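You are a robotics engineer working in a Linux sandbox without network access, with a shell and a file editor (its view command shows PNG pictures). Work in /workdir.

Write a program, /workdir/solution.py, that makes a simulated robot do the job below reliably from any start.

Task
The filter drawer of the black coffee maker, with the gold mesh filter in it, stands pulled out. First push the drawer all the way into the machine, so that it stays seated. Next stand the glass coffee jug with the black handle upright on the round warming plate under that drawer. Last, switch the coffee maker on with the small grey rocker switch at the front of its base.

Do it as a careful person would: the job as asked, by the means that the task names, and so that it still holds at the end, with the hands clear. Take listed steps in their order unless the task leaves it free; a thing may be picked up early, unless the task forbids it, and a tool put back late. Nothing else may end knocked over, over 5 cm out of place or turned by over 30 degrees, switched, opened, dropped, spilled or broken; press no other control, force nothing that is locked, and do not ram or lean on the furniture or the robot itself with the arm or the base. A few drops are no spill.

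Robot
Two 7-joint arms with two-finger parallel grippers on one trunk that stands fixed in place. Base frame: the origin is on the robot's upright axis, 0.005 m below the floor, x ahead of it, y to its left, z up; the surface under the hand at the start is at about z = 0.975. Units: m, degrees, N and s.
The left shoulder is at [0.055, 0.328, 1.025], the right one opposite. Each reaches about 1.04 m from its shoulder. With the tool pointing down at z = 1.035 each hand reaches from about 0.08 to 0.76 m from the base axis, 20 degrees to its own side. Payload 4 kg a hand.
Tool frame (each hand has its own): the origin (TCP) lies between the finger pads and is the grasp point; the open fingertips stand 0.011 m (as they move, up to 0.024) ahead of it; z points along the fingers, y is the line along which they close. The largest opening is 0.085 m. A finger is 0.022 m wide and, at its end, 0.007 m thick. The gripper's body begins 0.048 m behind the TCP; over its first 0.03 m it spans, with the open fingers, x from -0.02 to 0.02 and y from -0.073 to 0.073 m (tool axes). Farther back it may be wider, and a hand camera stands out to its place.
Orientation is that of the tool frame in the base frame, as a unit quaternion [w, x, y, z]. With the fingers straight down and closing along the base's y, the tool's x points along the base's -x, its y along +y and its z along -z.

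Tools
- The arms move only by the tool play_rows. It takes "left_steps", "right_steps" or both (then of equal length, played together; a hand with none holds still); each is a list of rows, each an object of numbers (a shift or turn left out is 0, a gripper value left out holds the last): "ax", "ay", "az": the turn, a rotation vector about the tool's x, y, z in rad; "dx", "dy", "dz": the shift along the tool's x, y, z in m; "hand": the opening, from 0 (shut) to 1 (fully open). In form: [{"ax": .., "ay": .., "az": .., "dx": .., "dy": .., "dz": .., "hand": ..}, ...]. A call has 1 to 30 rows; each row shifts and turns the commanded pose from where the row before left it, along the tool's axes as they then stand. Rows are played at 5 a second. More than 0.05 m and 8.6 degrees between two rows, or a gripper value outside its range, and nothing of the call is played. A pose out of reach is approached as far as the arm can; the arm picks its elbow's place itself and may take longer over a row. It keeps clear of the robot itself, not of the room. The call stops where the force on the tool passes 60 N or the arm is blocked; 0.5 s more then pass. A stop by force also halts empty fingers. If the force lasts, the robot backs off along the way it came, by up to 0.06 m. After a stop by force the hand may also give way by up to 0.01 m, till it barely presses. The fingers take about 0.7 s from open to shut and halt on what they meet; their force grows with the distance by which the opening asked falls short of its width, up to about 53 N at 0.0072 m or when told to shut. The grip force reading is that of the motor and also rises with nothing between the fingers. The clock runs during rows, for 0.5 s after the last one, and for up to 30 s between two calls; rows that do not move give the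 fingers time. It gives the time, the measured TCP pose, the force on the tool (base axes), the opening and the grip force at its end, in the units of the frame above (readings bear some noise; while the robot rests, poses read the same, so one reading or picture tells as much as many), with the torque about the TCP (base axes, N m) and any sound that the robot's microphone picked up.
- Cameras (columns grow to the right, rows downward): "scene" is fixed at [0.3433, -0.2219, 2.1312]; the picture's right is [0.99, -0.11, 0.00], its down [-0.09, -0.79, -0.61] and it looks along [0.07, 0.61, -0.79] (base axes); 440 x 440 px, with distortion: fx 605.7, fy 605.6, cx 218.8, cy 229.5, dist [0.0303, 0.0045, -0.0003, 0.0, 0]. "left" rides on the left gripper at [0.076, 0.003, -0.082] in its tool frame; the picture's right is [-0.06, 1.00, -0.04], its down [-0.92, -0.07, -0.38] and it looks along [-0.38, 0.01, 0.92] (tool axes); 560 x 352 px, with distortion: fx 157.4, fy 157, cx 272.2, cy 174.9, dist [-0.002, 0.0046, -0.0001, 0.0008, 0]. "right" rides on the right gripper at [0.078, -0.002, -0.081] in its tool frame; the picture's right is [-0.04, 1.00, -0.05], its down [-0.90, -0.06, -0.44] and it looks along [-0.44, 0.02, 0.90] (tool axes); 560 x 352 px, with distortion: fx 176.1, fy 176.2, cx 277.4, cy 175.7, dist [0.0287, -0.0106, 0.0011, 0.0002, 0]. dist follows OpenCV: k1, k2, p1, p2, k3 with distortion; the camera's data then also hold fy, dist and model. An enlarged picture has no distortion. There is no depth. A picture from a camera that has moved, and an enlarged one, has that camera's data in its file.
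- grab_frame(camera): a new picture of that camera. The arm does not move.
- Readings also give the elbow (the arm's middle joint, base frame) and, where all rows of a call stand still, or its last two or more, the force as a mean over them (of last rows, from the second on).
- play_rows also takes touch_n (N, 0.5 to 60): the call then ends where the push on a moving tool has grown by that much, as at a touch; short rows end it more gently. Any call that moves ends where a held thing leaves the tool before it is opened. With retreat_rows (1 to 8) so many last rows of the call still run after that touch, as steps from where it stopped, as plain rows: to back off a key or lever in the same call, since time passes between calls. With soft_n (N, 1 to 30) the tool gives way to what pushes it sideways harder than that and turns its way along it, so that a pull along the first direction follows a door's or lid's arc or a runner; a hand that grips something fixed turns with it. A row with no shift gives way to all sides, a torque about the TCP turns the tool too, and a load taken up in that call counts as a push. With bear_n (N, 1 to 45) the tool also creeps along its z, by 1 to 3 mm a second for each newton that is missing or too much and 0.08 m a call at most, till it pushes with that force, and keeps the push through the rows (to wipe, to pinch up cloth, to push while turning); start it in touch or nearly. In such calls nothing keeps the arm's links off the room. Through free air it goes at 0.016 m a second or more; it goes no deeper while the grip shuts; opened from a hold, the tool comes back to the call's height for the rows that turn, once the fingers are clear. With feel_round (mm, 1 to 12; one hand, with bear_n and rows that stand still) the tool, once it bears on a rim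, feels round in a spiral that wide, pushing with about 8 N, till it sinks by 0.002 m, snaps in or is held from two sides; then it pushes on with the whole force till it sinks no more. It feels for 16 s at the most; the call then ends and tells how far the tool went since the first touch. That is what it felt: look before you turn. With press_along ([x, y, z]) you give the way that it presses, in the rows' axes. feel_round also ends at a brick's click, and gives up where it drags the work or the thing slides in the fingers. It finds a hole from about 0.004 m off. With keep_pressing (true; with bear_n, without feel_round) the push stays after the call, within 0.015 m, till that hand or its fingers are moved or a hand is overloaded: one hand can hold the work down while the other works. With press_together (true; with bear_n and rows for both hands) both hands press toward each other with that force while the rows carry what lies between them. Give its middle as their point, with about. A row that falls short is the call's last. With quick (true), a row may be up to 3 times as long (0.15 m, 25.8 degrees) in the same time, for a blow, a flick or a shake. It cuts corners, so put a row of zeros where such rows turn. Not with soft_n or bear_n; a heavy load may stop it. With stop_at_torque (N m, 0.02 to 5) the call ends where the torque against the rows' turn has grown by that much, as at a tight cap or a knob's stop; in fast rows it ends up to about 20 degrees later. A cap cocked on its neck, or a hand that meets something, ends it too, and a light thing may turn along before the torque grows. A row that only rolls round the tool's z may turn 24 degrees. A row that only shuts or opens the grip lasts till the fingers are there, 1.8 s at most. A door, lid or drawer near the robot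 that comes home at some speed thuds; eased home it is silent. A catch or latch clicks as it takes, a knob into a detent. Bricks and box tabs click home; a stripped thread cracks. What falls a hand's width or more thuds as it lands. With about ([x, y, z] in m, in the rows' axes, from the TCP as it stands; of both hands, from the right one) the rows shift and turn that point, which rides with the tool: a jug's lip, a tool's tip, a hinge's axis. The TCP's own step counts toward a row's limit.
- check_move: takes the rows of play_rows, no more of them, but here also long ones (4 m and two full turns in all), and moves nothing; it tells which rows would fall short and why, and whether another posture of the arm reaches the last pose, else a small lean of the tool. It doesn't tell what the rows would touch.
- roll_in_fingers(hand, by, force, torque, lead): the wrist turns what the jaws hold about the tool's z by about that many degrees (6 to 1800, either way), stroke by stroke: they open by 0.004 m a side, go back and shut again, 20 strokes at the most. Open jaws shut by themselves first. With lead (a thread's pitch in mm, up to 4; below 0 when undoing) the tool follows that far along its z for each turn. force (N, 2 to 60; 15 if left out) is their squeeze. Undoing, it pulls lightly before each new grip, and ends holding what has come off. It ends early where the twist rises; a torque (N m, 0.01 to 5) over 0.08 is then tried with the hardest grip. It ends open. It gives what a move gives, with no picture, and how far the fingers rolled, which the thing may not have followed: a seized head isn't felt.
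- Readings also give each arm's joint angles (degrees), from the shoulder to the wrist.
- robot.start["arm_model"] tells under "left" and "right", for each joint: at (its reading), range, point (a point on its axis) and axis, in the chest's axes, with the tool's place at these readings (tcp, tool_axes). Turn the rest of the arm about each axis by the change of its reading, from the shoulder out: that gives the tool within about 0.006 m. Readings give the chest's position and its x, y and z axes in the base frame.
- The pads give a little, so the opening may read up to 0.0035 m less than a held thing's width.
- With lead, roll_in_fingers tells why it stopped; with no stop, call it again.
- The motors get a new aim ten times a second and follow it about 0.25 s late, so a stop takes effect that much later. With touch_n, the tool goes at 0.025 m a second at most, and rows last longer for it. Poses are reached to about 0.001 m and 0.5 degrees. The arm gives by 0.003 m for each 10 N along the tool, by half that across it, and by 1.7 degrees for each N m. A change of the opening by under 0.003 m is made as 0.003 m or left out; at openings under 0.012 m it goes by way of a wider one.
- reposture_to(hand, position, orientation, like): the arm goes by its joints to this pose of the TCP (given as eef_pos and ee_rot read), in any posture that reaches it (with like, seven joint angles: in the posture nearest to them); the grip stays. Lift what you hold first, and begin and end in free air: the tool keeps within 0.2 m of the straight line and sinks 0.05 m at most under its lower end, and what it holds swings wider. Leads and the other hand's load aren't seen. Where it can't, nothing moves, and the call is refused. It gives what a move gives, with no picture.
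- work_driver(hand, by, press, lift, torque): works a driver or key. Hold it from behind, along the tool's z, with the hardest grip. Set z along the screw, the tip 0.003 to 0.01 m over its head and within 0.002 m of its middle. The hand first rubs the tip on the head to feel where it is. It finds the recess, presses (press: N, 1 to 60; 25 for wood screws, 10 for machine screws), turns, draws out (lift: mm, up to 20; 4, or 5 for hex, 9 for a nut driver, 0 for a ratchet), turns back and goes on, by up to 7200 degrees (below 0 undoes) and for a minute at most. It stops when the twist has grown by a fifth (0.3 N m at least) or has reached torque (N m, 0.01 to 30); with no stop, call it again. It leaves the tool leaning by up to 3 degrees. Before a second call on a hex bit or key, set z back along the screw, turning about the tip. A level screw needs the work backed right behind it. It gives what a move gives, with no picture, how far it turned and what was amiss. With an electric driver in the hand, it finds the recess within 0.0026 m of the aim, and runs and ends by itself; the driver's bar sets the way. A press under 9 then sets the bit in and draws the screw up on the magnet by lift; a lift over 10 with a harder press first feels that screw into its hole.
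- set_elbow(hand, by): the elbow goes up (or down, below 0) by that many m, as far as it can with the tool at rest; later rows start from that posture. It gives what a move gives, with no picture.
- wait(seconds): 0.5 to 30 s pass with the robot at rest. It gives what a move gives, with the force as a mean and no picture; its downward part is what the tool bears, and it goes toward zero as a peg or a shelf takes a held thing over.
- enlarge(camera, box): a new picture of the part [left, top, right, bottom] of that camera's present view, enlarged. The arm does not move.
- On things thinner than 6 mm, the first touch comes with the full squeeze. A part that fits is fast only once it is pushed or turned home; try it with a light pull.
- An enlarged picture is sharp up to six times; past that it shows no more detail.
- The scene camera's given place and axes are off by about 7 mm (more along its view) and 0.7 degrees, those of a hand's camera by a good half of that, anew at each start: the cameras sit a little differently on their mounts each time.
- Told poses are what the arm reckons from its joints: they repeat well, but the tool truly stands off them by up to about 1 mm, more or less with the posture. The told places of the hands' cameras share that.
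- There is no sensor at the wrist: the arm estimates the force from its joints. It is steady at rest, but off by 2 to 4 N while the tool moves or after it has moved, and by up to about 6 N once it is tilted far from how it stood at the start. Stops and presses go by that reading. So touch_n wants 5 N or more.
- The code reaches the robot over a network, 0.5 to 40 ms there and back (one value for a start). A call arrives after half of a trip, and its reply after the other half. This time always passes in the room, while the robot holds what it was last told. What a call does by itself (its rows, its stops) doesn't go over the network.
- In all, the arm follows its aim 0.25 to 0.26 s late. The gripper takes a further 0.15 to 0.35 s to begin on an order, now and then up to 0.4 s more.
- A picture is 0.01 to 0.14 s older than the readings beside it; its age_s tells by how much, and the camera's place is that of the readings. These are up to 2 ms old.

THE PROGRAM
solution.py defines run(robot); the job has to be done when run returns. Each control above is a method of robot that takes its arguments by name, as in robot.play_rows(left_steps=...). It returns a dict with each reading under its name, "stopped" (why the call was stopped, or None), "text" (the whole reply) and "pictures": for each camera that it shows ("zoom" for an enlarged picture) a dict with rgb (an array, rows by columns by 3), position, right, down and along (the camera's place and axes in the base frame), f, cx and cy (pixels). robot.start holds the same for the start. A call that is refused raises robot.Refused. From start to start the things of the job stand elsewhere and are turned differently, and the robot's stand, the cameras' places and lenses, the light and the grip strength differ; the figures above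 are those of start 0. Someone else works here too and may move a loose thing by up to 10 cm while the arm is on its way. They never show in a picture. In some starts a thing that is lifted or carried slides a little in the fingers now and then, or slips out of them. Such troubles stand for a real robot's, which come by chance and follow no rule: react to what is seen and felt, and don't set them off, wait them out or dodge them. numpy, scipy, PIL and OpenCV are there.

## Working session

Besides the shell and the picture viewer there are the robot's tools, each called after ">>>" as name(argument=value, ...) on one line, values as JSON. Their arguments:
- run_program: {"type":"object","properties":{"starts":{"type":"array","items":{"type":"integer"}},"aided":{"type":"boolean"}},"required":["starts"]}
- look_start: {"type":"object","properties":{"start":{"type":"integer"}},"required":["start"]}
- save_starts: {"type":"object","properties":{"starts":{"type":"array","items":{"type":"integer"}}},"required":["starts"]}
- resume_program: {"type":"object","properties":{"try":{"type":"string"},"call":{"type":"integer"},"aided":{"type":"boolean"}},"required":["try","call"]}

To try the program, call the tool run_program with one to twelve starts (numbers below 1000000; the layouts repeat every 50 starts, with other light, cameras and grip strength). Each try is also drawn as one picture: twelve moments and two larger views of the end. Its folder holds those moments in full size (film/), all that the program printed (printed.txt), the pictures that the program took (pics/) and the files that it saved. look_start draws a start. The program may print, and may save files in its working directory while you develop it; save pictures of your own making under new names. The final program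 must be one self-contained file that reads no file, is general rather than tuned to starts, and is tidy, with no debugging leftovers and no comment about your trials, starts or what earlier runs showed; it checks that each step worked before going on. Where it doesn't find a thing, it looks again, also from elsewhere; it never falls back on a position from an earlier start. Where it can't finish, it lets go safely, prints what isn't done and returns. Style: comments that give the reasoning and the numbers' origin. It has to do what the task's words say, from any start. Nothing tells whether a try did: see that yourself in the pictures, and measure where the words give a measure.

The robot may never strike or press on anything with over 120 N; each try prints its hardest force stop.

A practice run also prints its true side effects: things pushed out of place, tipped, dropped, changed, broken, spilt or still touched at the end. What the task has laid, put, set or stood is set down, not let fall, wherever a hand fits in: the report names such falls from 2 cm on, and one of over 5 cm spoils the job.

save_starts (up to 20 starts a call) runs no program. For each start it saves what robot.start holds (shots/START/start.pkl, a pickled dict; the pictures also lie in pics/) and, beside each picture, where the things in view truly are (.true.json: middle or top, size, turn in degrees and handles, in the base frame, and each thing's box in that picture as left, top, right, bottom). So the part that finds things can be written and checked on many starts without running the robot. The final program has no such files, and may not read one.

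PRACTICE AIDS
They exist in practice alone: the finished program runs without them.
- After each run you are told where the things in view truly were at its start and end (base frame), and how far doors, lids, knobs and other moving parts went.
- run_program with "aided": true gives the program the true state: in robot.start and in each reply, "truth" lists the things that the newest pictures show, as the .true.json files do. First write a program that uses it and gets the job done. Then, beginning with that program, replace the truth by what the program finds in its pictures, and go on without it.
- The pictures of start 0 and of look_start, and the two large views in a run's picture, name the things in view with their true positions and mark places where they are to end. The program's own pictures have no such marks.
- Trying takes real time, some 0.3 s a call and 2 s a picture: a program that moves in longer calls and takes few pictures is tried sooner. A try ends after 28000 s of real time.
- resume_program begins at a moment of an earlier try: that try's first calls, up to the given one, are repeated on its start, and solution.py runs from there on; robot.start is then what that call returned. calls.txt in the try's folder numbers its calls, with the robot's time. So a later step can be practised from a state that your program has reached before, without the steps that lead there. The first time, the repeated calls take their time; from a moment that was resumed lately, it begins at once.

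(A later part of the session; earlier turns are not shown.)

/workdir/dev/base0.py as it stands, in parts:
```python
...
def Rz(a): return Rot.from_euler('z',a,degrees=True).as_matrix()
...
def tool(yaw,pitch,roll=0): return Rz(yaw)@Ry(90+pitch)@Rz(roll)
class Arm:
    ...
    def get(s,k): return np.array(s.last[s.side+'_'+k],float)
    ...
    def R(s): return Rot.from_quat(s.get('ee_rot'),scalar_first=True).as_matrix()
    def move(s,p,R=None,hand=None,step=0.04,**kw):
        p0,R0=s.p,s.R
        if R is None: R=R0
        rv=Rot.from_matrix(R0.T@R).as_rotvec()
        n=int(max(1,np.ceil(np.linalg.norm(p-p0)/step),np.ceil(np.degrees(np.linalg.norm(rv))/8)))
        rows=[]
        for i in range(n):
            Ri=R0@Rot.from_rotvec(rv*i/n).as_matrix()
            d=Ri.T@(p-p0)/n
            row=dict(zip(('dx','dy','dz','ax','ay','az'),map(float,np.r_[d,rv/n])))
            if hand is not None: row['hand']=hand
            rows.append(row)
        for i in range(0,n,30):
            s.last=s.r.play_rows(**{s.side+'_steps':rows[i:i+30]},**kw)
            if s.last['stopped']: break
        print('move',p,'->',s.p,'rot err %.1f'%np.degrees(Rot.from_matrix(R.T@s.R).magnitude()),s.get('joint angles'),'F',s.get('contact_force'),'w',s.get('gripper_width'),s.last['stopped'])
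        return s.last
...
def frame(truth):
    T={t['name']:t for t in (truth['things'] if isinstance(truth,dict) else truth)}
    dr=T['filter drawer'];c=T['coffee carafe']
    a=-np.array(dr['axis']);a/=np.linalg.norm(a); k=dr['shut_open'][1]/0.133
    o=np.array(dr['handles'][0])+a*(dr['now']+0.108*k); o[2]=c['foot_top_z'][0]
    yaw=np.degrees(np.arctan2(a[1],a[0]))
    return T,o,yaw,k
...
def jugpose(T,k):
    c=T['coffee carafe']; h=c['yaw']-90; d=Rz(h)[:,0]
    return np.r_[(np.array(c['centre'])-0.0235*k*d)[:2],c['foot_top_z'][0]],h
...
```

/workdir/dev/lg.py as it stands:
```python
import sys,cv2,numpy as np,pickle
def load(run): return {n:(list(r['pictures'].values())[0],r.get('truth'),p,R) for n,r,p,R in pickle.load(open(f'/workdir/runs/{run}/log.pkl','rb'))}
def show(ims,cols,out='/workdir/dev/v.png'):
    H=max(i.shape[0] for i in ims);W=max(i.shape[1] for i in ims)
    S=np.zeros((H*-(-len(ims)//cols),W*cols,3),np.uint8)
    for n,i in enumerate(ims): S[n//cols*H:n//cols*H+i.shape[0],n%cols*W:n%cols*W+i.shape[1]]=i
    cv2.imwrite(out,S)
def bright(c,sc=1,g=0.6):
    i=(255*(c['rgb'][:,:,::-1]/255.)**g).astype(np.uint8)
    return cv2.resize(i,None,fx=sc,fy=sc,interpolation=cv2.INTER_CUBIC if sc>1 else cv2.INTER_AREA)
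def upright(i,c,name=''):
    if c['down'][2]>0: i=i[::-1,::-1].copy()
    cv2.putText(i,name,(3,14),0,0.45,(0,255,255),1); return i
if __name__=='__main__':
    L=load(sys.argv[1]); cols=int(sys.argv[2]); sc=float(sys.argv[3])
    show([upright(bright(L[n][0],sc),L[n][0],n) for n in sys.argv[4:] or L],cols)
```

>>> run_program(starts=[25], aided=true)

```text
start 25: the program ran to its end; ended at 50 s after 79 calls; force stops 0; side effects: none; picture: runs/006_start25/film.png
truly, at the start (base frame, m): filter drawer middle [0.587, 0.423, 1.221], slid to 0.1156 (shut 0.0, open 0.131); coffee carafe middle [0.488, 0.422, 1.042], turned -98.0 degrees; coffee maker switch middle [0.633, 0.423, 0.989], turned to -12.0 degrees (shut -12.0, open 12.0); floral pot lid middle [0.504, 0.121, 1.074], turned -90.0 degrees; mesh coffee filter middle [0.609, 0.423, 1.237], turned -90.0 degrees; glass turntable plate middle [0.521, -0.119, 1.04], turned -90.0 degrees; dishwasher latch middle [0.326, -0.348, 0.85], slid to 0.0 (shut 0.0, open 0.058); glass turntable plate middle [0.521, -0.115, 1.028], turned -90.0 degrees; plastic bowl lid middle [0.709, -0.406, 1.108], turned 90.0 degrees; stemless wine glass middle [0.704, -0.283, 1.03], turned -90.0 degrees; water tank middle [0.73, 0.301, 1.11], turned -90.0 degrees; baking sheet middle [0.52, -0.018, 1.009], turned -88.0 degrees; dish rack middle [0.689, -0.523, 1.046], turned -90.0 degrees; drying mat middle [0.546, -0.037, 0.971], turned -90.0 degrees; baking sheet middle [0.52, -0.014, 0.997], turned -90.0 degrees; baking sheet middle [0.52, -0.01, 0.985], turned -92.0 degrees
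truly, at the end (base frame, m): filter drawer middle [0.701, 0.423, 1.221], slid to 0.0011 (shut 0.0, open 0.131); coffee carafe middle [0.703, 0.422, 1.084], turned -90.0 degrees; coffee maker switch middle [0.633, 0.423, 0.99], turned to 12.0 degrees (shut -12.0, open 12.0); water tank middle [0.73, 0.301, 1.11], turned -90.0 degrees; floral pot lid middle [0.504, 0.121, 1.074], turned -90.0 degrees; coffee maker middle [0.762, 0.385, 1.147], turned -90.0 degrees; baking sheet middle [0.52, -0.018, 1.009], turned -88.0 degrees; baking sheet middle [0.52, -0.014, 0.997], turned -90.0 degrees; baking sheet middle [0.52, -0.01, 0.985], turned -92.0 degrees; drying mat middle [0.546, -0.037, 0.971], turned -90.0 degrees; little wooden sign middle [0.777, 0.149, 1.07], turned -90.0 degrees; vase of yellow flowers middle [0.86, 0.153, 1.111], turned -90.0 degrees
truly, parts that move: filter drawer slides from 0 (shut) to 131 (open) mm: 115.6 at the start, 1.1 to 115.6 on the way, 1.1 at the end; coffee maker switch turns from -12 (shut) to 12 (open) degrees: -12 at the start, -12 to 12 on the way, 12 at the end; dishwasher latch slides from 0 (shut) to 58 (open) mm: 0 at the start, 0 to 0 on the way, 0 at the end; towel drawer slides from 0 (shut) to 399 (open) mm: 0 at the start, 0 to 0 on the way, 0 at the end
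: 0, 'foot_top_z': [1.011, 1.158], 'handles': [[0.624, 0.422, 1.093]]}
move [0.6077 0.422  1.0099] -> [0.6072 0.4221 1.0114] rot err 0.2 [ -26.4   16.6  -15.7  105.7   -6.5   24.2 -162.1] F [-3.5  2.3  2.6] w 0.0 None
[]
   TRUE {'name': 'coffee maker switch', 'centre': [0.633, 0.423, 0.99], 'handles': [[0.629, 0.423, 0.991]], 'axis': [0.0, 1.0, 0.0], 'pivot': [0.635, 0.423, 0.99], 'now': 11.5}
   TRUE {'name': 'coffee carafe', 'centre': [0.703, 0.422, 1.084], 'yaw': -90.0, 'tilt': 0, 'foot_top_z': [1.011, 1.158], 'handles': [[0.624, 0.422, 1.093]]}
move [0.6096 0.422  1.0099] -> [0.6073 0.4211 1.0104] rot err 0.2 [ -26.3   16.7  -15.6  105.6   -6.5   24.3 -162.2] F [-8.3  0.6  3. ] w 0.0 None
[]
   TRUE {'name': 'coffee maker switch', 'centre': [0.633, 0.423, 0.99], 'handles': [[0.629, 0.423, 0.991]], 'axis': [0.0, 1.0, 0.0], 'pivot': [0.635, 0.423, 0.99], 'now': 12.0}
   TRUE {'name': 'coffee carafe', 'centre': [0.703, 0.422, 1.084], 'yaw': -90.0, 'tilt': 0, 'foot_top_z': [1.011, 1.158], 'handles': [[0.624, 0.422, 1.093]]}
move [0.5565 0.422  1.0099] -> [0.5592 0.4227 1.0079] rot err 0.3 [ -33.2   11.4  -19.6  113.4  -13.3   22.4 -154.1] F [ 2.2 -0.5 -2. ] w 0.0 None
move [0.4807 0.3925 1.166 ] -> [0.4808 0.3916 1.1666] rot err 0.2 [ -26.5    1.5  -15.9   86.4   -3.1   72.7 -169. ] F [ 0.5  1.  -0.2] w 0.0 None
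[ -16.5    1.5  -25.9   86.4   -3.1   72.7 -169. ] [ -26.5    1.5  -15.9   86.3   -3.1   72.7 -169. ] 0.7000000000000028 [0.481  0.3918 1.1663]
[ -46.5    1.5    4.1   86.3   -3.1   72.7 -169. ] [ -26.5    1.5  -15.9   86.3   -3.1   72.7 -169. ] 0.7999999999999972 [0.4809 0.3918 1.1664]
[ -26.5    1.5  -15.9   86.3   -3.1   72.7 -169. ] [ -26.5    1.5  -15.9   86.3   -3.1   72.7 -169. ] 0.8000000000000043 [0.4809 0.3918 1.1664]
clock: 50.1
left_eef_pos: [0.4809, 0.3918, 1.1664]
left_ee_rot: [0.172, 0.0, 0.985, 0.002]
left_contact_force: [0.5, 1.1, -0.2]
left_wrist_torque: [-0.07, 0.23, -0.05]
left_gripper_width: 0.0
left_grip_force: 20.9
left_joint angles: [-26.5, 1.5, -15.9, 86.3, -3.1, 72.7, -169.0]
left_elbow: [0.066, 0.3388, 1.445]
right_eef_pos: [0.4323, 0.0673, 1.3228]
right_ee_rot: [0.394, -0.569, 0.625, 0.362]
right_contact_force: [2.0, -1.1, 1.6]
right_wrist_torque: [-0.32, 0.09, 0.24]
right_gripper_width: 0.0851
right_grip_force: 0.0
right_joint angles: [163.2, -61.7, 42.8, 81.4, 63.7, 70.6, 175.3]
right_elbow: [0.4151, -0.4291, 1.2281]
chest position: [0.0002, 0.0, 1.0248]
chest axes: [[1.0, 0.0, 0.0], [0.0, 1.0, 0.0], [0.0, 0.0, 1.0]]
```

```bash
cd /workdir && cut -c1-230 runs/006_start25/printed.txt | head -75 | grep -v "^\[\]" | grep -v "'centre': \[0.703, 0.422, 1.084" ; python3 dev/lg.py 006_start25 3 1.1 r_hand pre shut lift r_lift in1 in2 r_in out sw0 sw0z sw2z
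```

```text
move [0.3535 0.336  1.2292] -> [0.3536 0.3362 1.2293] rot err 0.3 [-107.5  -16.4  -74.8   72.3  -17.   111.  -153. ] F [ 1.1 -1.2 -1.5] w 0.0851 None
move [ 0.3736 -0.3346  1.2789] -> [ 0.3736 -0.3345  1.2784] rot err 0.3 [119.9  -7.4 111.7  59.7   7.4 117.4 175.4] F [ 1.   1.4 -1. ] w 0.0851 None
move [0.4315 0.0674 1.3236] -> [0.4322 0.0673 1.323 ] rot err 0.5 [163.3 -61.7  42.7  81.5  63.8  70.7 175.1] F [ 0.1  0.1 -1. ] w 0.0851 None
move [0.4459 0.422  1.2497] -> [0.4453 0.4222 1.2494] rot err 0.4 [ -74.5  -25.   -17.9  113.8  -62.9   62.9 -107.7] F [-0.2  0.4 -1.1] w 0.0 None
move [0.5901 0.422  1.2497] -> [0.5898 0.4219 1.25  ] rot err 0.2 [ -79.1   -6.   -51.9  100.6  -50.1   35.1 -125.6] F [-1.9 -0.4 -1. ] w 0.0 None
   TRUE {'name': 'filter drawer', 'centre': [0.701, 0.423, 1.221], 'handles': [[0.62, 0.423, 1.244]], 'axis': [-1.0, 0.0, 0.0], 'now': 0.0011}
   TRUE {'name': 'warming plate', 'top': [0.728, 0.423, 1.011], 'yaw': -90.0}
move [0.4315 0.422  1.2497] -> [0.4312 0.4222 1.2496] rot err 0.6 [ -74.6  -19.   -26.7   95.1  -38.    73.7 -131.5] F [ 0.9  0.  -1.9] w 0.0511 None
move [0.3626 0.4396 1.1403] -> [0.3623 0.4391 1.1402] rot err 0.5 [ -73.   -17.3  -18.7  110.7  -35.4   73.1 -110.5] F [ 0.6  0.3 -0.6] w 0.0511 None
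{'stopped': None, 'text': 'every row is in reach', 'every row is in reach': '', 'truth': [{'name': 'filter drawer', 'centre': [0.701, 0.423, 1.221], 'handles': [[0.62, 0.423, 1.244]], 'moves': 'slides', 'axis': [-1.0, 0.0, 0.0], '
move [0.4046 0.4337 1.0724] -> [0.4042 0.4333 1.0719] rot err 0.4 [ -70.6  -11.1  -28.5  118.7  -36.1   54.7 -113.3] F [ 1.5 -0.5 -1.2] w 0.0511 None
move [0.4046 0.4337 1.0724] -> [0.405  0.4345 1.0732] rot err 0.2 [ -70.5  -11.   -27.9  118.7  -36.8   54.8 -112.4] F [ 0.2  0.6 -0.7] w 0.0148 None
[ 0.3  0.5 -0.8] [ 0.06  0.01 -0.03] 0.0148 25.9
   TRUE {'name': 'coffee carafe', 'centre': [0.488, 0.423, 1.042], 'yaw': -98.0, 'tilt': 0, 'foot_top_z': [0.969, 1.116], 'handles': [[0.409, 0.433, 1.051]]}
move [0.4046 0.4337 1.1274] -> [0.4041 0.4329 1.1272] rot err 0.7 [ -70.8  -13.7  -26.7  109.9  -33.6   64.8 -118.9] F [ 0.5 -0.3 -4.8] w 0.0148 None
[ 0.3 -0.3 -4.9] [-0.06  0.47 -0.21] 0.0148 25.5
   TRUE {'name': 'coffee carafe', 'centre': [0.487, 0.422, 1.094], 'yaw': -97.0, 'tilt': 1, 'foot_top_z': [1.019, 1.17], 'handles': [[0.408, 0.432, 1.104]]}
move [0.5196 0.422  1.1268] -> [0.5197 0.4219 1.1279] rot err 0.3 [ -65.1    1.7  -48.1   99.1  -10.6   49.3 -157.6] F [ 0.7  0.8 -3.5] w 0.0148 None
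   TRUE {'name': 'coffee carafe', 'centre': [0.603, 0.422, 1.096], 'yaw': -90.0, 'tilt': 1, 'foot_top_z': [1.021, 1.171], 'handles': [[0.524, 0.422, 1.105]]}
move [0.6196 0.422  1.1268] -> [0.6203 0.4222 1.1274] rot err 0.5 [ -40.    16.2  -36.2   84.6    7.2   49.9 -175.6] F [ 1.1  1.4 -0.5] w 0.0148 None
   TRUE {'name': 'coffee carafe', 'centre': [0.703, 0.423, 1.09], 'yaw': -89.0, 'tilt': 4, 'foot_top_z': [1.01, 1.17], 'handles': [[0.624, 0.422, 1.104]]}
move [0.6196 0.422  1.1148] -> [0.6197 0.422  1.1153] rot err 0.3 [ -36.9   16.   -31.6   86.     4.8   48.5 -173.2] F [-0.2 -0.8  0. ] w 0.0148 None
move [0.6196 0.422  1.1148] -> [0.6197 0.4221 1.1138] rot err 0.3 [ -36.9   16.1  -31.5   86.3    4.8   48.3 -173.2] F [ 1.2 -0.5 -1.1] w 0.0507 None
   TRUE {}
move [0.5296 0.422  1.1148] -> [0.5289 0.4214 1.1145] rot err 0.4 [ -46.8    2.7  -31.3  100.3   -9.3   46.6 -159.8] F [ 0.5  0.6 -1.4] w 0.0507 None
move [0.5565 0.422  1.0099] -> [0.5573 0.4219 1.0099] rot err 0.5 [ -43.7   12.5  -32.2  112.9   -4.5   22.7 -162. ] F [-0.3 -0.1 -2.1] w 0.0 None
move [0.5959 0.422  1.0099] -> [0.5955 0.4227 1.0103] rot err 0.3 [ -31.2   15.6  -20.6  107.8   -4.6   23.1 -163.6] F [ 0.3  0.7 -1.4] w 0.0 None
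   TRUE {'name': 'coffee maker switch', 'centre': [0.633, 0.423, 0.989], 'handles': [[0.629, 0.423, 0.988]], 'axis': [0.0, 1.0, 0.0], 'pivot': [0.635, 0.423, 0.99], 'now': -12.0}
move [0.5978 0.422  1.0099] -> [0.5974 0.4227 1.0105] rot err 0.3 [ -30.8   15.8  -20.4  107.5   -4.4   23.1 -163.9] F [ 1.5  0.2 -1.8] w 0.0 None
   TRUE {'name': 'coffee maker switch', 'centre': [0.633, 0.423, 0.989], 'handles': [[0.629, 0.423, 0.988]], 'axis': [0.0, 1.0, 0.0], 'pivot': [0.635, 0.423, 0.99], 'now': -12.0}
move [0.5998 0.422  1.0099] -> [0.5994 0.4215 1.0097] rot err 0.4 [ -27.7   15.9  -16.7  106.8   -7.2   24.1 -161. ] F [ 0.7 -1.  -1.6] w 0.0 None
   TRUE {'name': 'coffee maker switch', 'centre': [0.633, 0.423, 0.989], 'handles': [[0.629, 0.423, 0.988]], 'axis': [0.0, 1.0, 0.0], 'pivot': [0.635, 0.423, 0.99], 'now': -12.0}
move [0.6018 0.422  1.0099] -> [0.602  0.4216 1.0096] rot err 0.3 [ -27.8   16.1  -16.9  106.9   -7.5   23.3 -160.8] F [ 0.1  1.4 -0.9] w 0.0 None
   TRUE {'name': 'coffee maker switch', 'centre': [0.633, 0.423, 0.989], 'handles': [[0.629, 0.423, 0.988]], 'axis': [0.0, 1.0, 0.0], 'pivot': [0.635, 0.423, 0.99], 'now': -12.0}
move [0.6037 0.422  1.0099] -> [0.604  0.4224 1.0102] rot err 0.3 [ -27.    16.3  -16.1  106.5   -7.    23.5 -161.8] F [-0.1  0.1 -2.3] w 0.0 None
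   TRUE {'name': 'coffee maker switch', 'centre': [0.633, 0.423, 0.989], 'handles': [[0.629, 0.423, 0.988]], 'axis': [0.0, 1.0, 0.0], 'pivot': [0.635, 0.423, 0.99], 'now': -12.0}
move [0.6057 0.422  1.0099] -> [0.6055 0.4223 1.0101] rot err 0.2 [ -26.8   16.6  -16.   105.9   -6.7   24.2 -161.7] F [-1.9  1.2  0.1] w 0.0 None
   TRUE {'name': 'coffee maker switch', 'centre': [0.633, 0.423, 0.99], 'handles': [[0.628, 0.423, 0.989]], 'axis': [0.0, 1.0, 0.0], 'pivot': [0.635, 0.423, 0.99], 'now': -1.9}
move [0.6077 0.422  1.0099] -> [0.6072 0.4221 1.0114] rot err 0.2 [ -26.4   16.6  -15.7  105.7   -6.5   24.2 -162.1] F [-3.5  2.3  2.6] w 0.0 None
   TRUE {'name': 'coffee maker switch', 'centre': [0.633, 0.423, 0.99], 'handles': [[0.629, 0.423, 0.991]], 'axis': [0.0, 1.0, 0.0], 'pivot': [0.635, 0.423, 0.99], 'now': 11.5}
move [0.6096 0.422  1.0099] -> [0.6073 0.4211 1.0104] rot err 0.2 [ -26.3   16.7  -15.6  105.6   -6.5   24.3 -162.2] F [-8.3  0.6  3. ] w 0.0 None
   TRUE {'name': 'coffee maker switch', 'centre': [0.633, 0.423, 0.99], 'handles': [[0.629, 0.423, 0.991]], 'axis': [0.0, 1.0, 0.0], 'pivot': [0.635, 0.423, 0.99], 'now': 12.0}
move [0.5565 0.422  1.0099] -> [0.5592 0.4227 1.0079] rot err 0.3 [ -33.2   11.4  -19.6  113.4  -13.3   22.4 -154.1] F [ 2.2 -0.5 -2. ] w 0.0 None
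move [0.4807 0.3925 1.166 ] -> [0.4808 0.3916 1.1666] rot err 0.2 [ -26.5    1.5  -15.9   86.4   -3.1   72.7 -169. ] F [ 0.5  1.  -0.2] w 0.0 None
[ -16.5    1.5  -25.9   86.4   -3.1   72.7 -169. ] [ -26.5    1.5  -15.9   86.3   -3.1   72.7 -169. ] 0.7000000000000028 [0.481  0.3918 1.1663]
[ -46.5    1.5    4.1   86.3   -3.1   72.7 -169. ] [ -26.5    1.5  -15.9   86.3   -3.1   72.7 -169. ] 0.7999999999999972 [0.4809 0.3918 1.1664]
[ -26.5    1.5  -15.9   86.3   -3.1   72.7 -169. ] [ -26.5    1.5  -15.9   86.3   -3.1   72.7 -169. ] 0.8000000000000043 [0.4809 0.3918 1.1664]
clock: 50.1
left_eef_pos: [0.4809, 0.3918, 1.1664]
left_ee_rot: [0.172, 0.0, 0.985, 0.002]
left_contact_force: [0.5, 1.1, -0.2]
left_wrist_torque: [-0.07, 0.23, -0.05]
left_gripper_width: 0.0
left_grip_force: 20.9
left_joint angles: [-26.5, 1.5, -15.9, 86.3, -3.1, 72.7, -169.0]
```

View /workdir/dev/v.png

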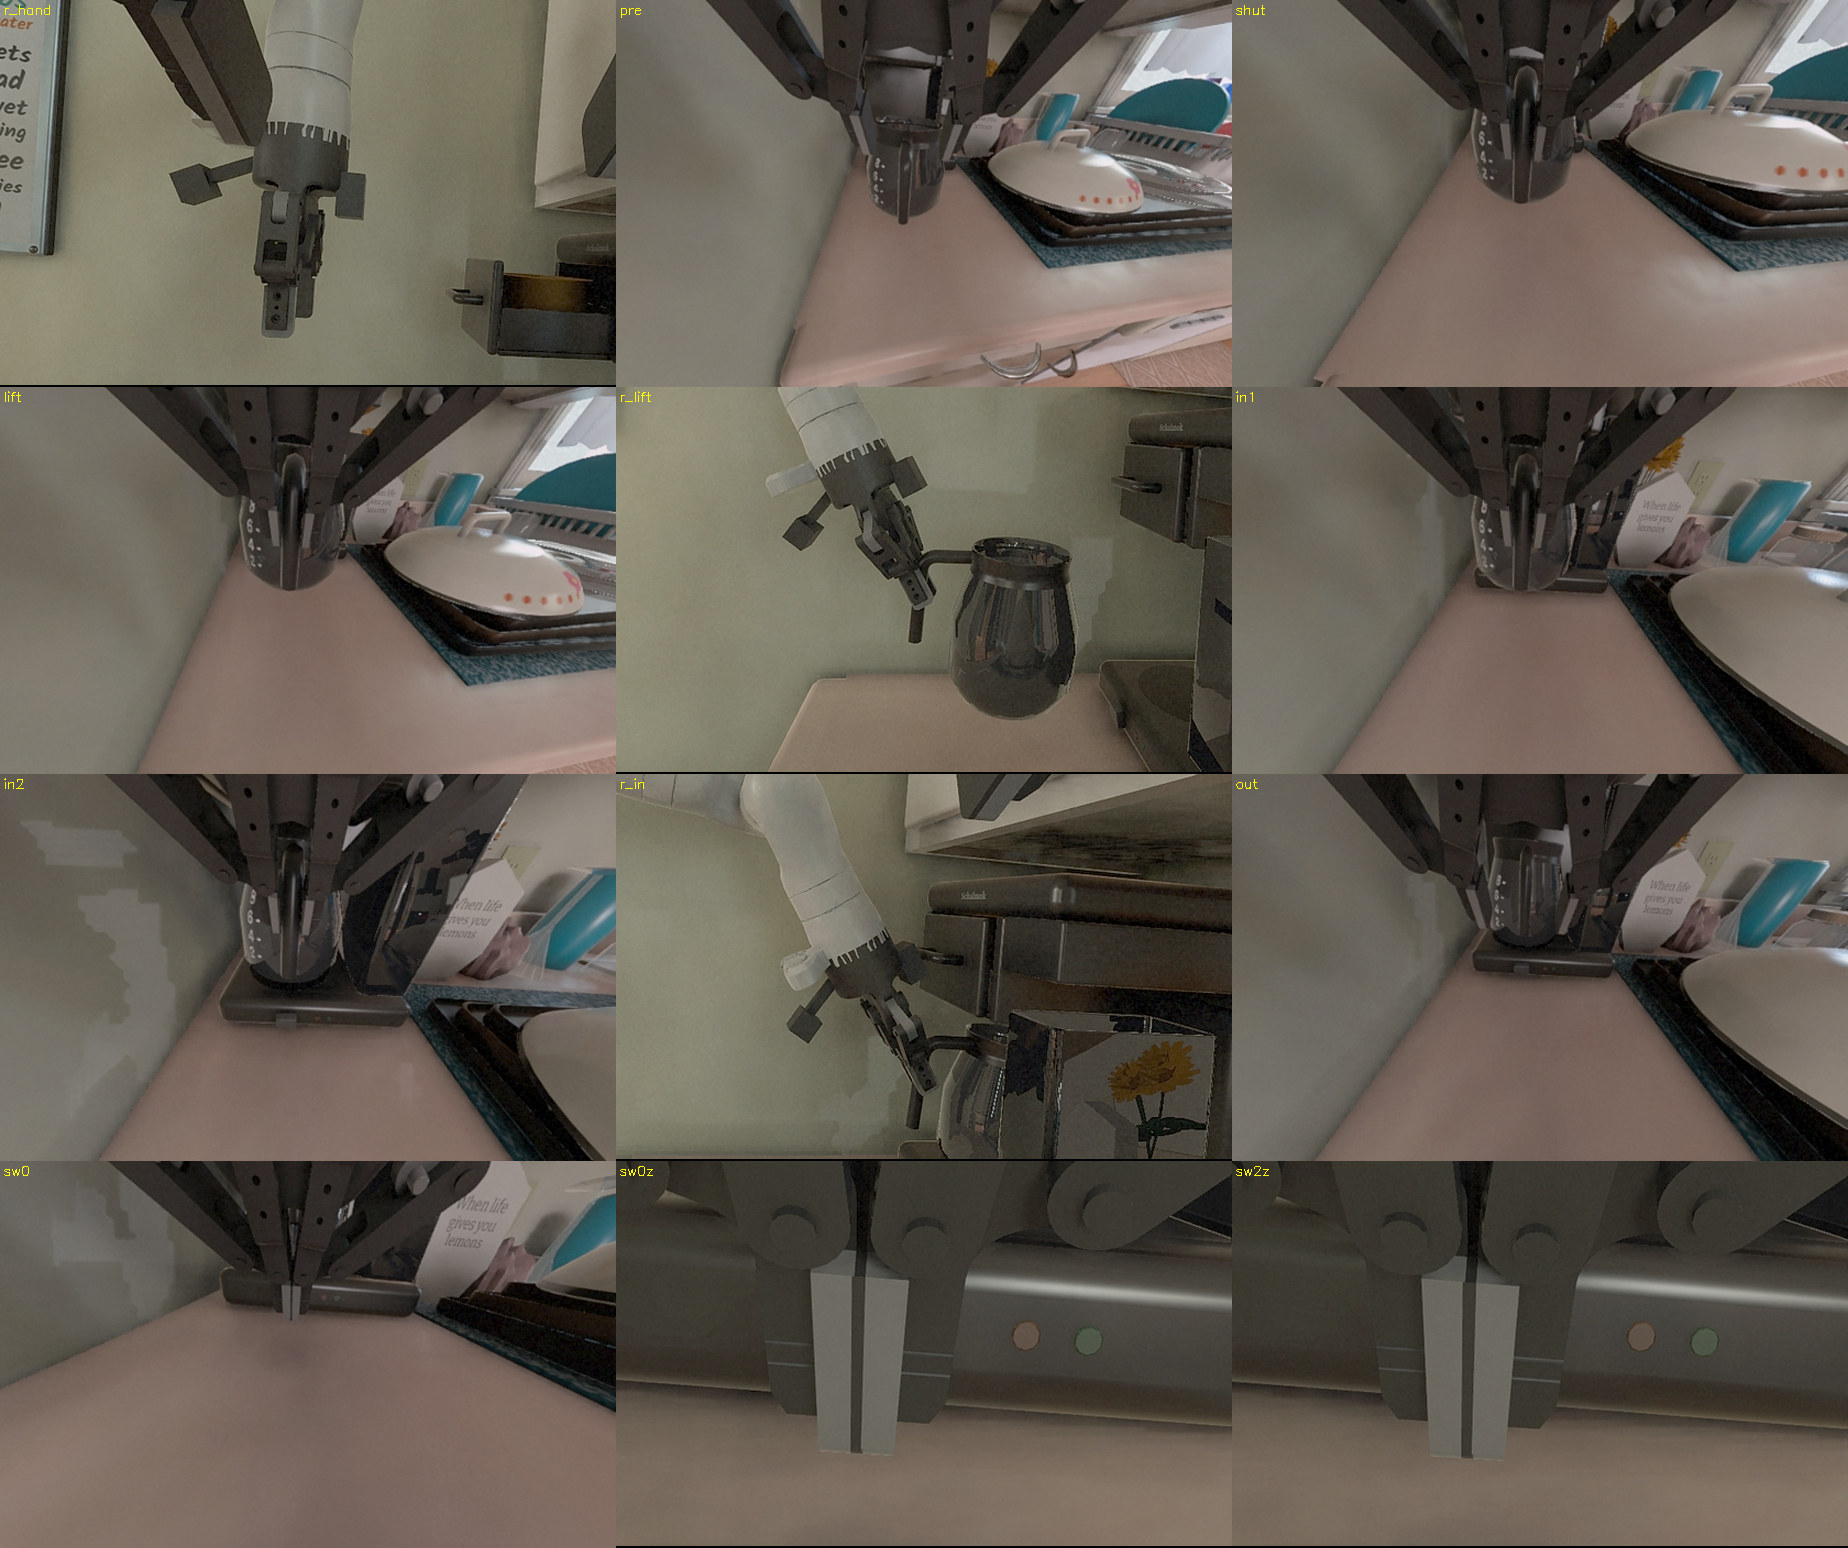

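```bash
cd /workdir && cat > dev/kin0.py <<'E'
import numpy as np,pickle,re,sys
from scipy.spatial.transform import Rotation as Rot
np.set_printoptions(precision=3,suppress=True,linewidth=200)
class Kin:
    def __init__(s,m,chest):
        s.q0=np.radians(m['at']); s.lim=np.radians(m['range']); s.P=np.array(m['point'])+chest; s.A=np.array(m['axis']); s.A/=np.linalg.norm(s.A,axis=1)[:,None]
        s.t=np.array(m['tcp'])+chest; s.R=Rot.from_matrix(np.array(m['tool_axes']).T).as_matrix()
    def fk(s,q):
        Rs=Rot.from_rotvec(s.A*(q-s.q0)[:,None]).as_matrix(); R=np.eye(3); t=np.zeros(3); P=[];A=[]
        for i in range(7):
            P.append(R@s.P[i]+t); A.append(R@s.A[i]); t=t+R@(s.P[i]-Rs[i]@s.P[i]); R=R@Rs[i]
        return R@s.t+t,R@s.R,np.array(P),np.array(A)
    def ik(s,q,p,R,W=np.ones(7),it=6):
        for _ in range(it):
            t,Rt,P,A=s.fk(q); e=np.r_[p-t,Rot.from_matrix(R@Rt.T).as_rotvec()]
            J=np.r_[np.cross(A,t-P).T,A.T]*W
            q=np.clip(q+W*(J.T@np.linalg.solve(J@J.T+1e-4*np.eye(6),e)),*s.lim.T)
        return q
if __name__=='__main__':
  for run,st in (('006_start25',25),('005_start0',0),('004_start25',25)):
    d=pickle.load(open(f'/workdir/shots/{st}/start.pkl','rb')); K=Kin(d['arm_model']['left'],np.array(d['chest position']))
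    Q=[K.q0]
    for l in open(f'/workdir/runs/{run}/printed.txt'):
        m=re.match(r'move .*rot err \S+ \[(.*?)\]',l)
        if m:
            q=np.array(m[1].split(),float)
            if q[0]<100: Q.append(np.radians(q))
    for a,b in zip(Q,Q[1:]):
        p0,R0,_,_=K.fk(a); p1,R1,P1,_=K.fk(b)
        if np.linalg.norm(p1-p0)<0.03: continue
        rv=Rot.from_matrix(R0.T@R1).as_rotvec(); q=a
        for t in np.linspace(0,1,20): q=K.ik(q,p0+(p1-p0)*t,R0@Rot.from_rotvec(rv*t).as_matrix())
        print(np.degrees(a).round(0),np.degrees(b).round(0),np.degrees(q-b).round(0),P1[3],K.fk(q)[2][3]-P1[3])
E
python3 dev/kin0.py
```

```text
[-109.  -20.  -78.   90.  -20.   94. -150.] [-108.  -16.  -75.   72.  -17.  111. -153.] [-0. -0.  0.  0. -0.  0.  0.] [0.088 0.208 1.427] [ 0. -0. -0.]
[-108.  -16.  -75.   72.  -17.  111. -153.] [ -74.  -25.  -18.  114.  -63.   63. -108.] [-0. -0. -0. -0. -0.  0.  0.] [0.007 0.158 1.405] [ 0.001 -0.001 -0.   ]
[ -74.  -25.  -18.  114.  -63.   63. -108.] [ -79.   -6.  -52.  101.  -50.   35. -126.] [-0. -0. -0. -0. -0.  0.  0.] [0.043 0.283 1.443] [ 0. -0. -0.]
[ -79.   -6.  -52.  101.  -50.   35. -126.] [ -75.  -19.  -27.   95.  -38.   74. -132.] [-7. -1. -3. -0. -3.  2.  3.] [0.017 0.197 1.422] [ 0.015 -0.012 -0.003]
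[ -75.  -19.  -27.   95.  -38.   74. -132.] [ -73.  -17.  -19.  111.  -35.   73. -110.] [ 1.  0.  0.  0.  0. -0. -0.] [0.018 0.21  1.426] [-0.001  0.001  0.   ]
[ -73.  -17.  -19.  111.  -35.   73. -110.] [ -71.  -11.  -29.  119.  -36.   55. -113.] [-1. -0. -1. -0. -0.  0.  0.] [0.027 0.253 1.437] [ 0.001 -0.001 -0.   ]
[ -70.  -11.  -28.  119.  -37.   55. -112.] [ -71.  -14.  -27.  110.  -34.   65. -119.] [-1. -0. -0. -0. -0.  0.  0.] [0.021 0.235 1.433] [ 0.001 -0.001 -0.   ]
[ -71.  -14.  -27.  110.  -34.   65. -119.] [ -65.    2.  -48.   99.  -11.   49. -158.] [-1.  0. -1. -0.  0. -0. -0.] [0.057 0.34  1.446] [-0.  0. -0.]
[ -65.    2.  -48.   99.  -11.   49. -158.] [ -40.   16.  -36.   85.    7.   50. -176.] [-0.  0. -1. -0.  0.  0.  1.] [0.143 0.408 1.43 ] [-0.     0.001 -0.   ]
[ -37.   16.  -32.   86.    5.   48. -173.] [ -47.    3.  -31.  100.   -9.   47. -160.] [-1.  0. -2. -0.  0. -0. -0.] [0.067 0.346 1.445] [-0.     0.001 -0.   ]
[ -47.    3.  -31.  100.   -9.   47. -160.] [ -44.   12.  -32.  113.   -4.   23. -162.] [ 1. -0.  1.  0. -1.  0.  1.] [0.119 0.395 1.436] [ 0.    -0.002  0.   ]
[ -44.   12.  -32.  113.   -4.   23. -162.] [ -31.   16.  -21.  108.   -5.   23. -164.] [-5.  1. -6. -0.  6. -0. -5.] [0.152 0.392 1.431] [-0.002  0.011 -0.001]
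[ -26.   17.  -16.  106.   -6.   24. -162.] [ -33.   11.  -20.  113.  -13.   22. -154.] [-1.  0. -1. -0.  0. -0. -0.] [0.125 0.379 1.438] [-0.     0.001 -0.   ]
[ -33.   11.  -20.  113.  -13.   22. -154.] [ -26.    2.  -16.   86.   -3.   73. -169.] [-2.  0. -2. -0.  0. -0. -0.] [0.066 0.339 1.445] [-0.  0. -0.]
[-109.  -21.  -77.   90.  -21.   95. -149.] [-108.  -17.  -74.   72.  -18.  112. -152.] [-0. -0.  0.  0. -0.  0.  0.] [0.091 0.202 1.425] [ 0. -0. -0.]
[ -76.  -39.  -19.  102.  -40.   86. -140.] [ -63.  -27.    0.  110.  -55.   71. -110.] [-3.  0. -1. -0. -1.  1.  1.] [-0.032  0.163  1.4  ] [ 0.008 -0.004  0.   ]
[ -63.  -27.    0.  110.  -55.   71. -110.] [ -63.  -25.   -5.  113.  -57.   64. -109.] [-0. -0. -0. -0. -0.  0.  0.] [-0.027  0.172  1.405] [ 0.001 -0.    -0.   ]
[ -61.  -10.  -28.  103.  -52.   41. -122.] [ -64.  -21.  -12.  107.  -51.   63. -117.] [ 1.  0.  1.  0.  0. -0. -0.] [-0.013  0.193  1.416] [-0.002  0.002  0.   ]
[ -64.  -21.  -12.  107.  -51.   63. -117.] [-105.  -47.  -46.   88.  -46.   82. -169.] [ 6.  5. -5. -0.  8. -6. -6.] [0.135 0.028 1.308] [-0.037  0.019  0.026]
[-105.  -47.  -46.   88.  -46.   82. -169.] [-113.  -54.  -58.  108.  -60.   66. -156.] [ 2.  2. -2. -0.  3. -3. -2.] [0.188 0.009 1.265] [-0.013  0.006  0.014]
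[-109.  -20.  -78.   90.  -20.   94. -150.] [-117.  -18.  -82.   70.  -19.  112. -152.] [-0. -0.  0.  0. -0.  0.  0.] [0.11  0.206 1.424] [ 0. -0. -0.]
[-117.  -18.  -82.   70.  -19.  112. -152.] [ -79.  -27.  -25.  101.  -43.   79. -127.] [-0. -0. -0. -0. -0.  0.  0.] [0.016 0.14  1.398] [ 0.001 -0.001 -0.   ]
[ -79.  -27.  -25.  101.  -43.   79. -127.] [ -71.  -30.   -9.  114.  -60.   70. -110.] [-1. -0. -0. -0. -0.  1.  0.] [-0.013  0.128  1.387] [ 0.003 -0.001 -0.   ]
[ -71.  -30.   -9.  114.  -60.   70. -110.] [ -74.  -24.  -20.  114.  -63.   60. -109.] [ 1.  0.  0.  0.  0. -0. -0.] [0.005 0.164 1.407] [-0.002  0.001  0.   ]
[ -74.  -24.  -20.  114.  -63.   60. -109.] [ -75.   -2.  -54.   98.  -40.   30. -134.] [-4. -0. -4. -0. -0.  0.  0.] [0.048 0.316 1.445] [ 0.001 -0.001 -0.   ]
[ -75.   -2.  -54.   98.  -40.   30. -134.] [ -72.  -26.  -14.  115.  -62.   64. -106.] [-0. -0. -0. -0. -0.  0.  0.] [-0.002  0.157  1.403] [ 0. -0. -0.]
[ -72.  -26.  -14.  115.  -62.   64. -106.] [ -73.   10.  -68.   81.    5.   60. -173.] [ 1. -0.  2.  0. -1. -0.  1.] [0.071 0.397 1.44 ] [ 0.    -0.004  0.001]
```

```bash
cd /workdir && cat dev/base0.py | sed "s/^        print('move'/        if 0: print('move'/" > solution.py; cat >> solution.py <<'E'
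def run(robot):
    T,o,yaw,k=frame(robot.start['truth'])
    W=lambda x,y,z:o+Rz(yaw)@np.array([x,y,z])*k
    a=Arm(robot,'left')
    now=T['filter drawer']['now']/k; J,h=jugpose(T,k)
    def st(n):
        T={t['name']:t for t in a.last['truth']}; c=T['coffee carafe']
        print('%-6s t %.1f'%(n,a.last['clock']),'tilt',c['tilt'],'yaw',c['yaw'],'foot %.3f'%(c['foot_top_z'][0]-o[2]),'h',(np.array(c['handles'][0])-a.p).round(3),'F',a.get('contact_force'),a.get('wrist_torque'),a.get('gripper_width'),a.get('grip_force'),a.last['stopped'],a.last.get('heard',''))
        return T
    a.move(a.p+[-0.02,0,0.1])
    a.move(W(-0.108-now-0.06,0,0.295),tool(yaw,50),hand=0)
    a.move(W(-0.134,0,0.295),tool(yaw,50),step=0.01)
    a.move(W(-0.3,0,0.285),tool(yaw,70),hand=0.5)
    for name,r,z,pitch,dy in (('bar58',0.109,0.105,58,0),('bend',0.105,0.125,58,0),('top',0.082,0.14,90,0),('rim',0.057,0.148,90,-25)):
        J,h=jugpose(st(name),k)
        G=J+Rz(h+dy)@np.array([r,0,z])*k; R=tool(h+dy+180,pitch)
        a.move(G-R[:,2]*0.07,R); a.move(G,R,step=0.02); st('at')
        a.move(G,R,hand=0); st('shut')
        a.move(G+[0,0,0.018],R,step=0.01); st('lift')
        for i in range(4):
            a.move(G+[0.03*(1-i%2),0,0.018],R,step=0.005); st('mv')
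        a.move(G,R,step=0.005); a.move(G,R,hand=0.5); st('open'); a.move(G-R[:,2]*0.07,R)
E
```

```text
(no output)
```

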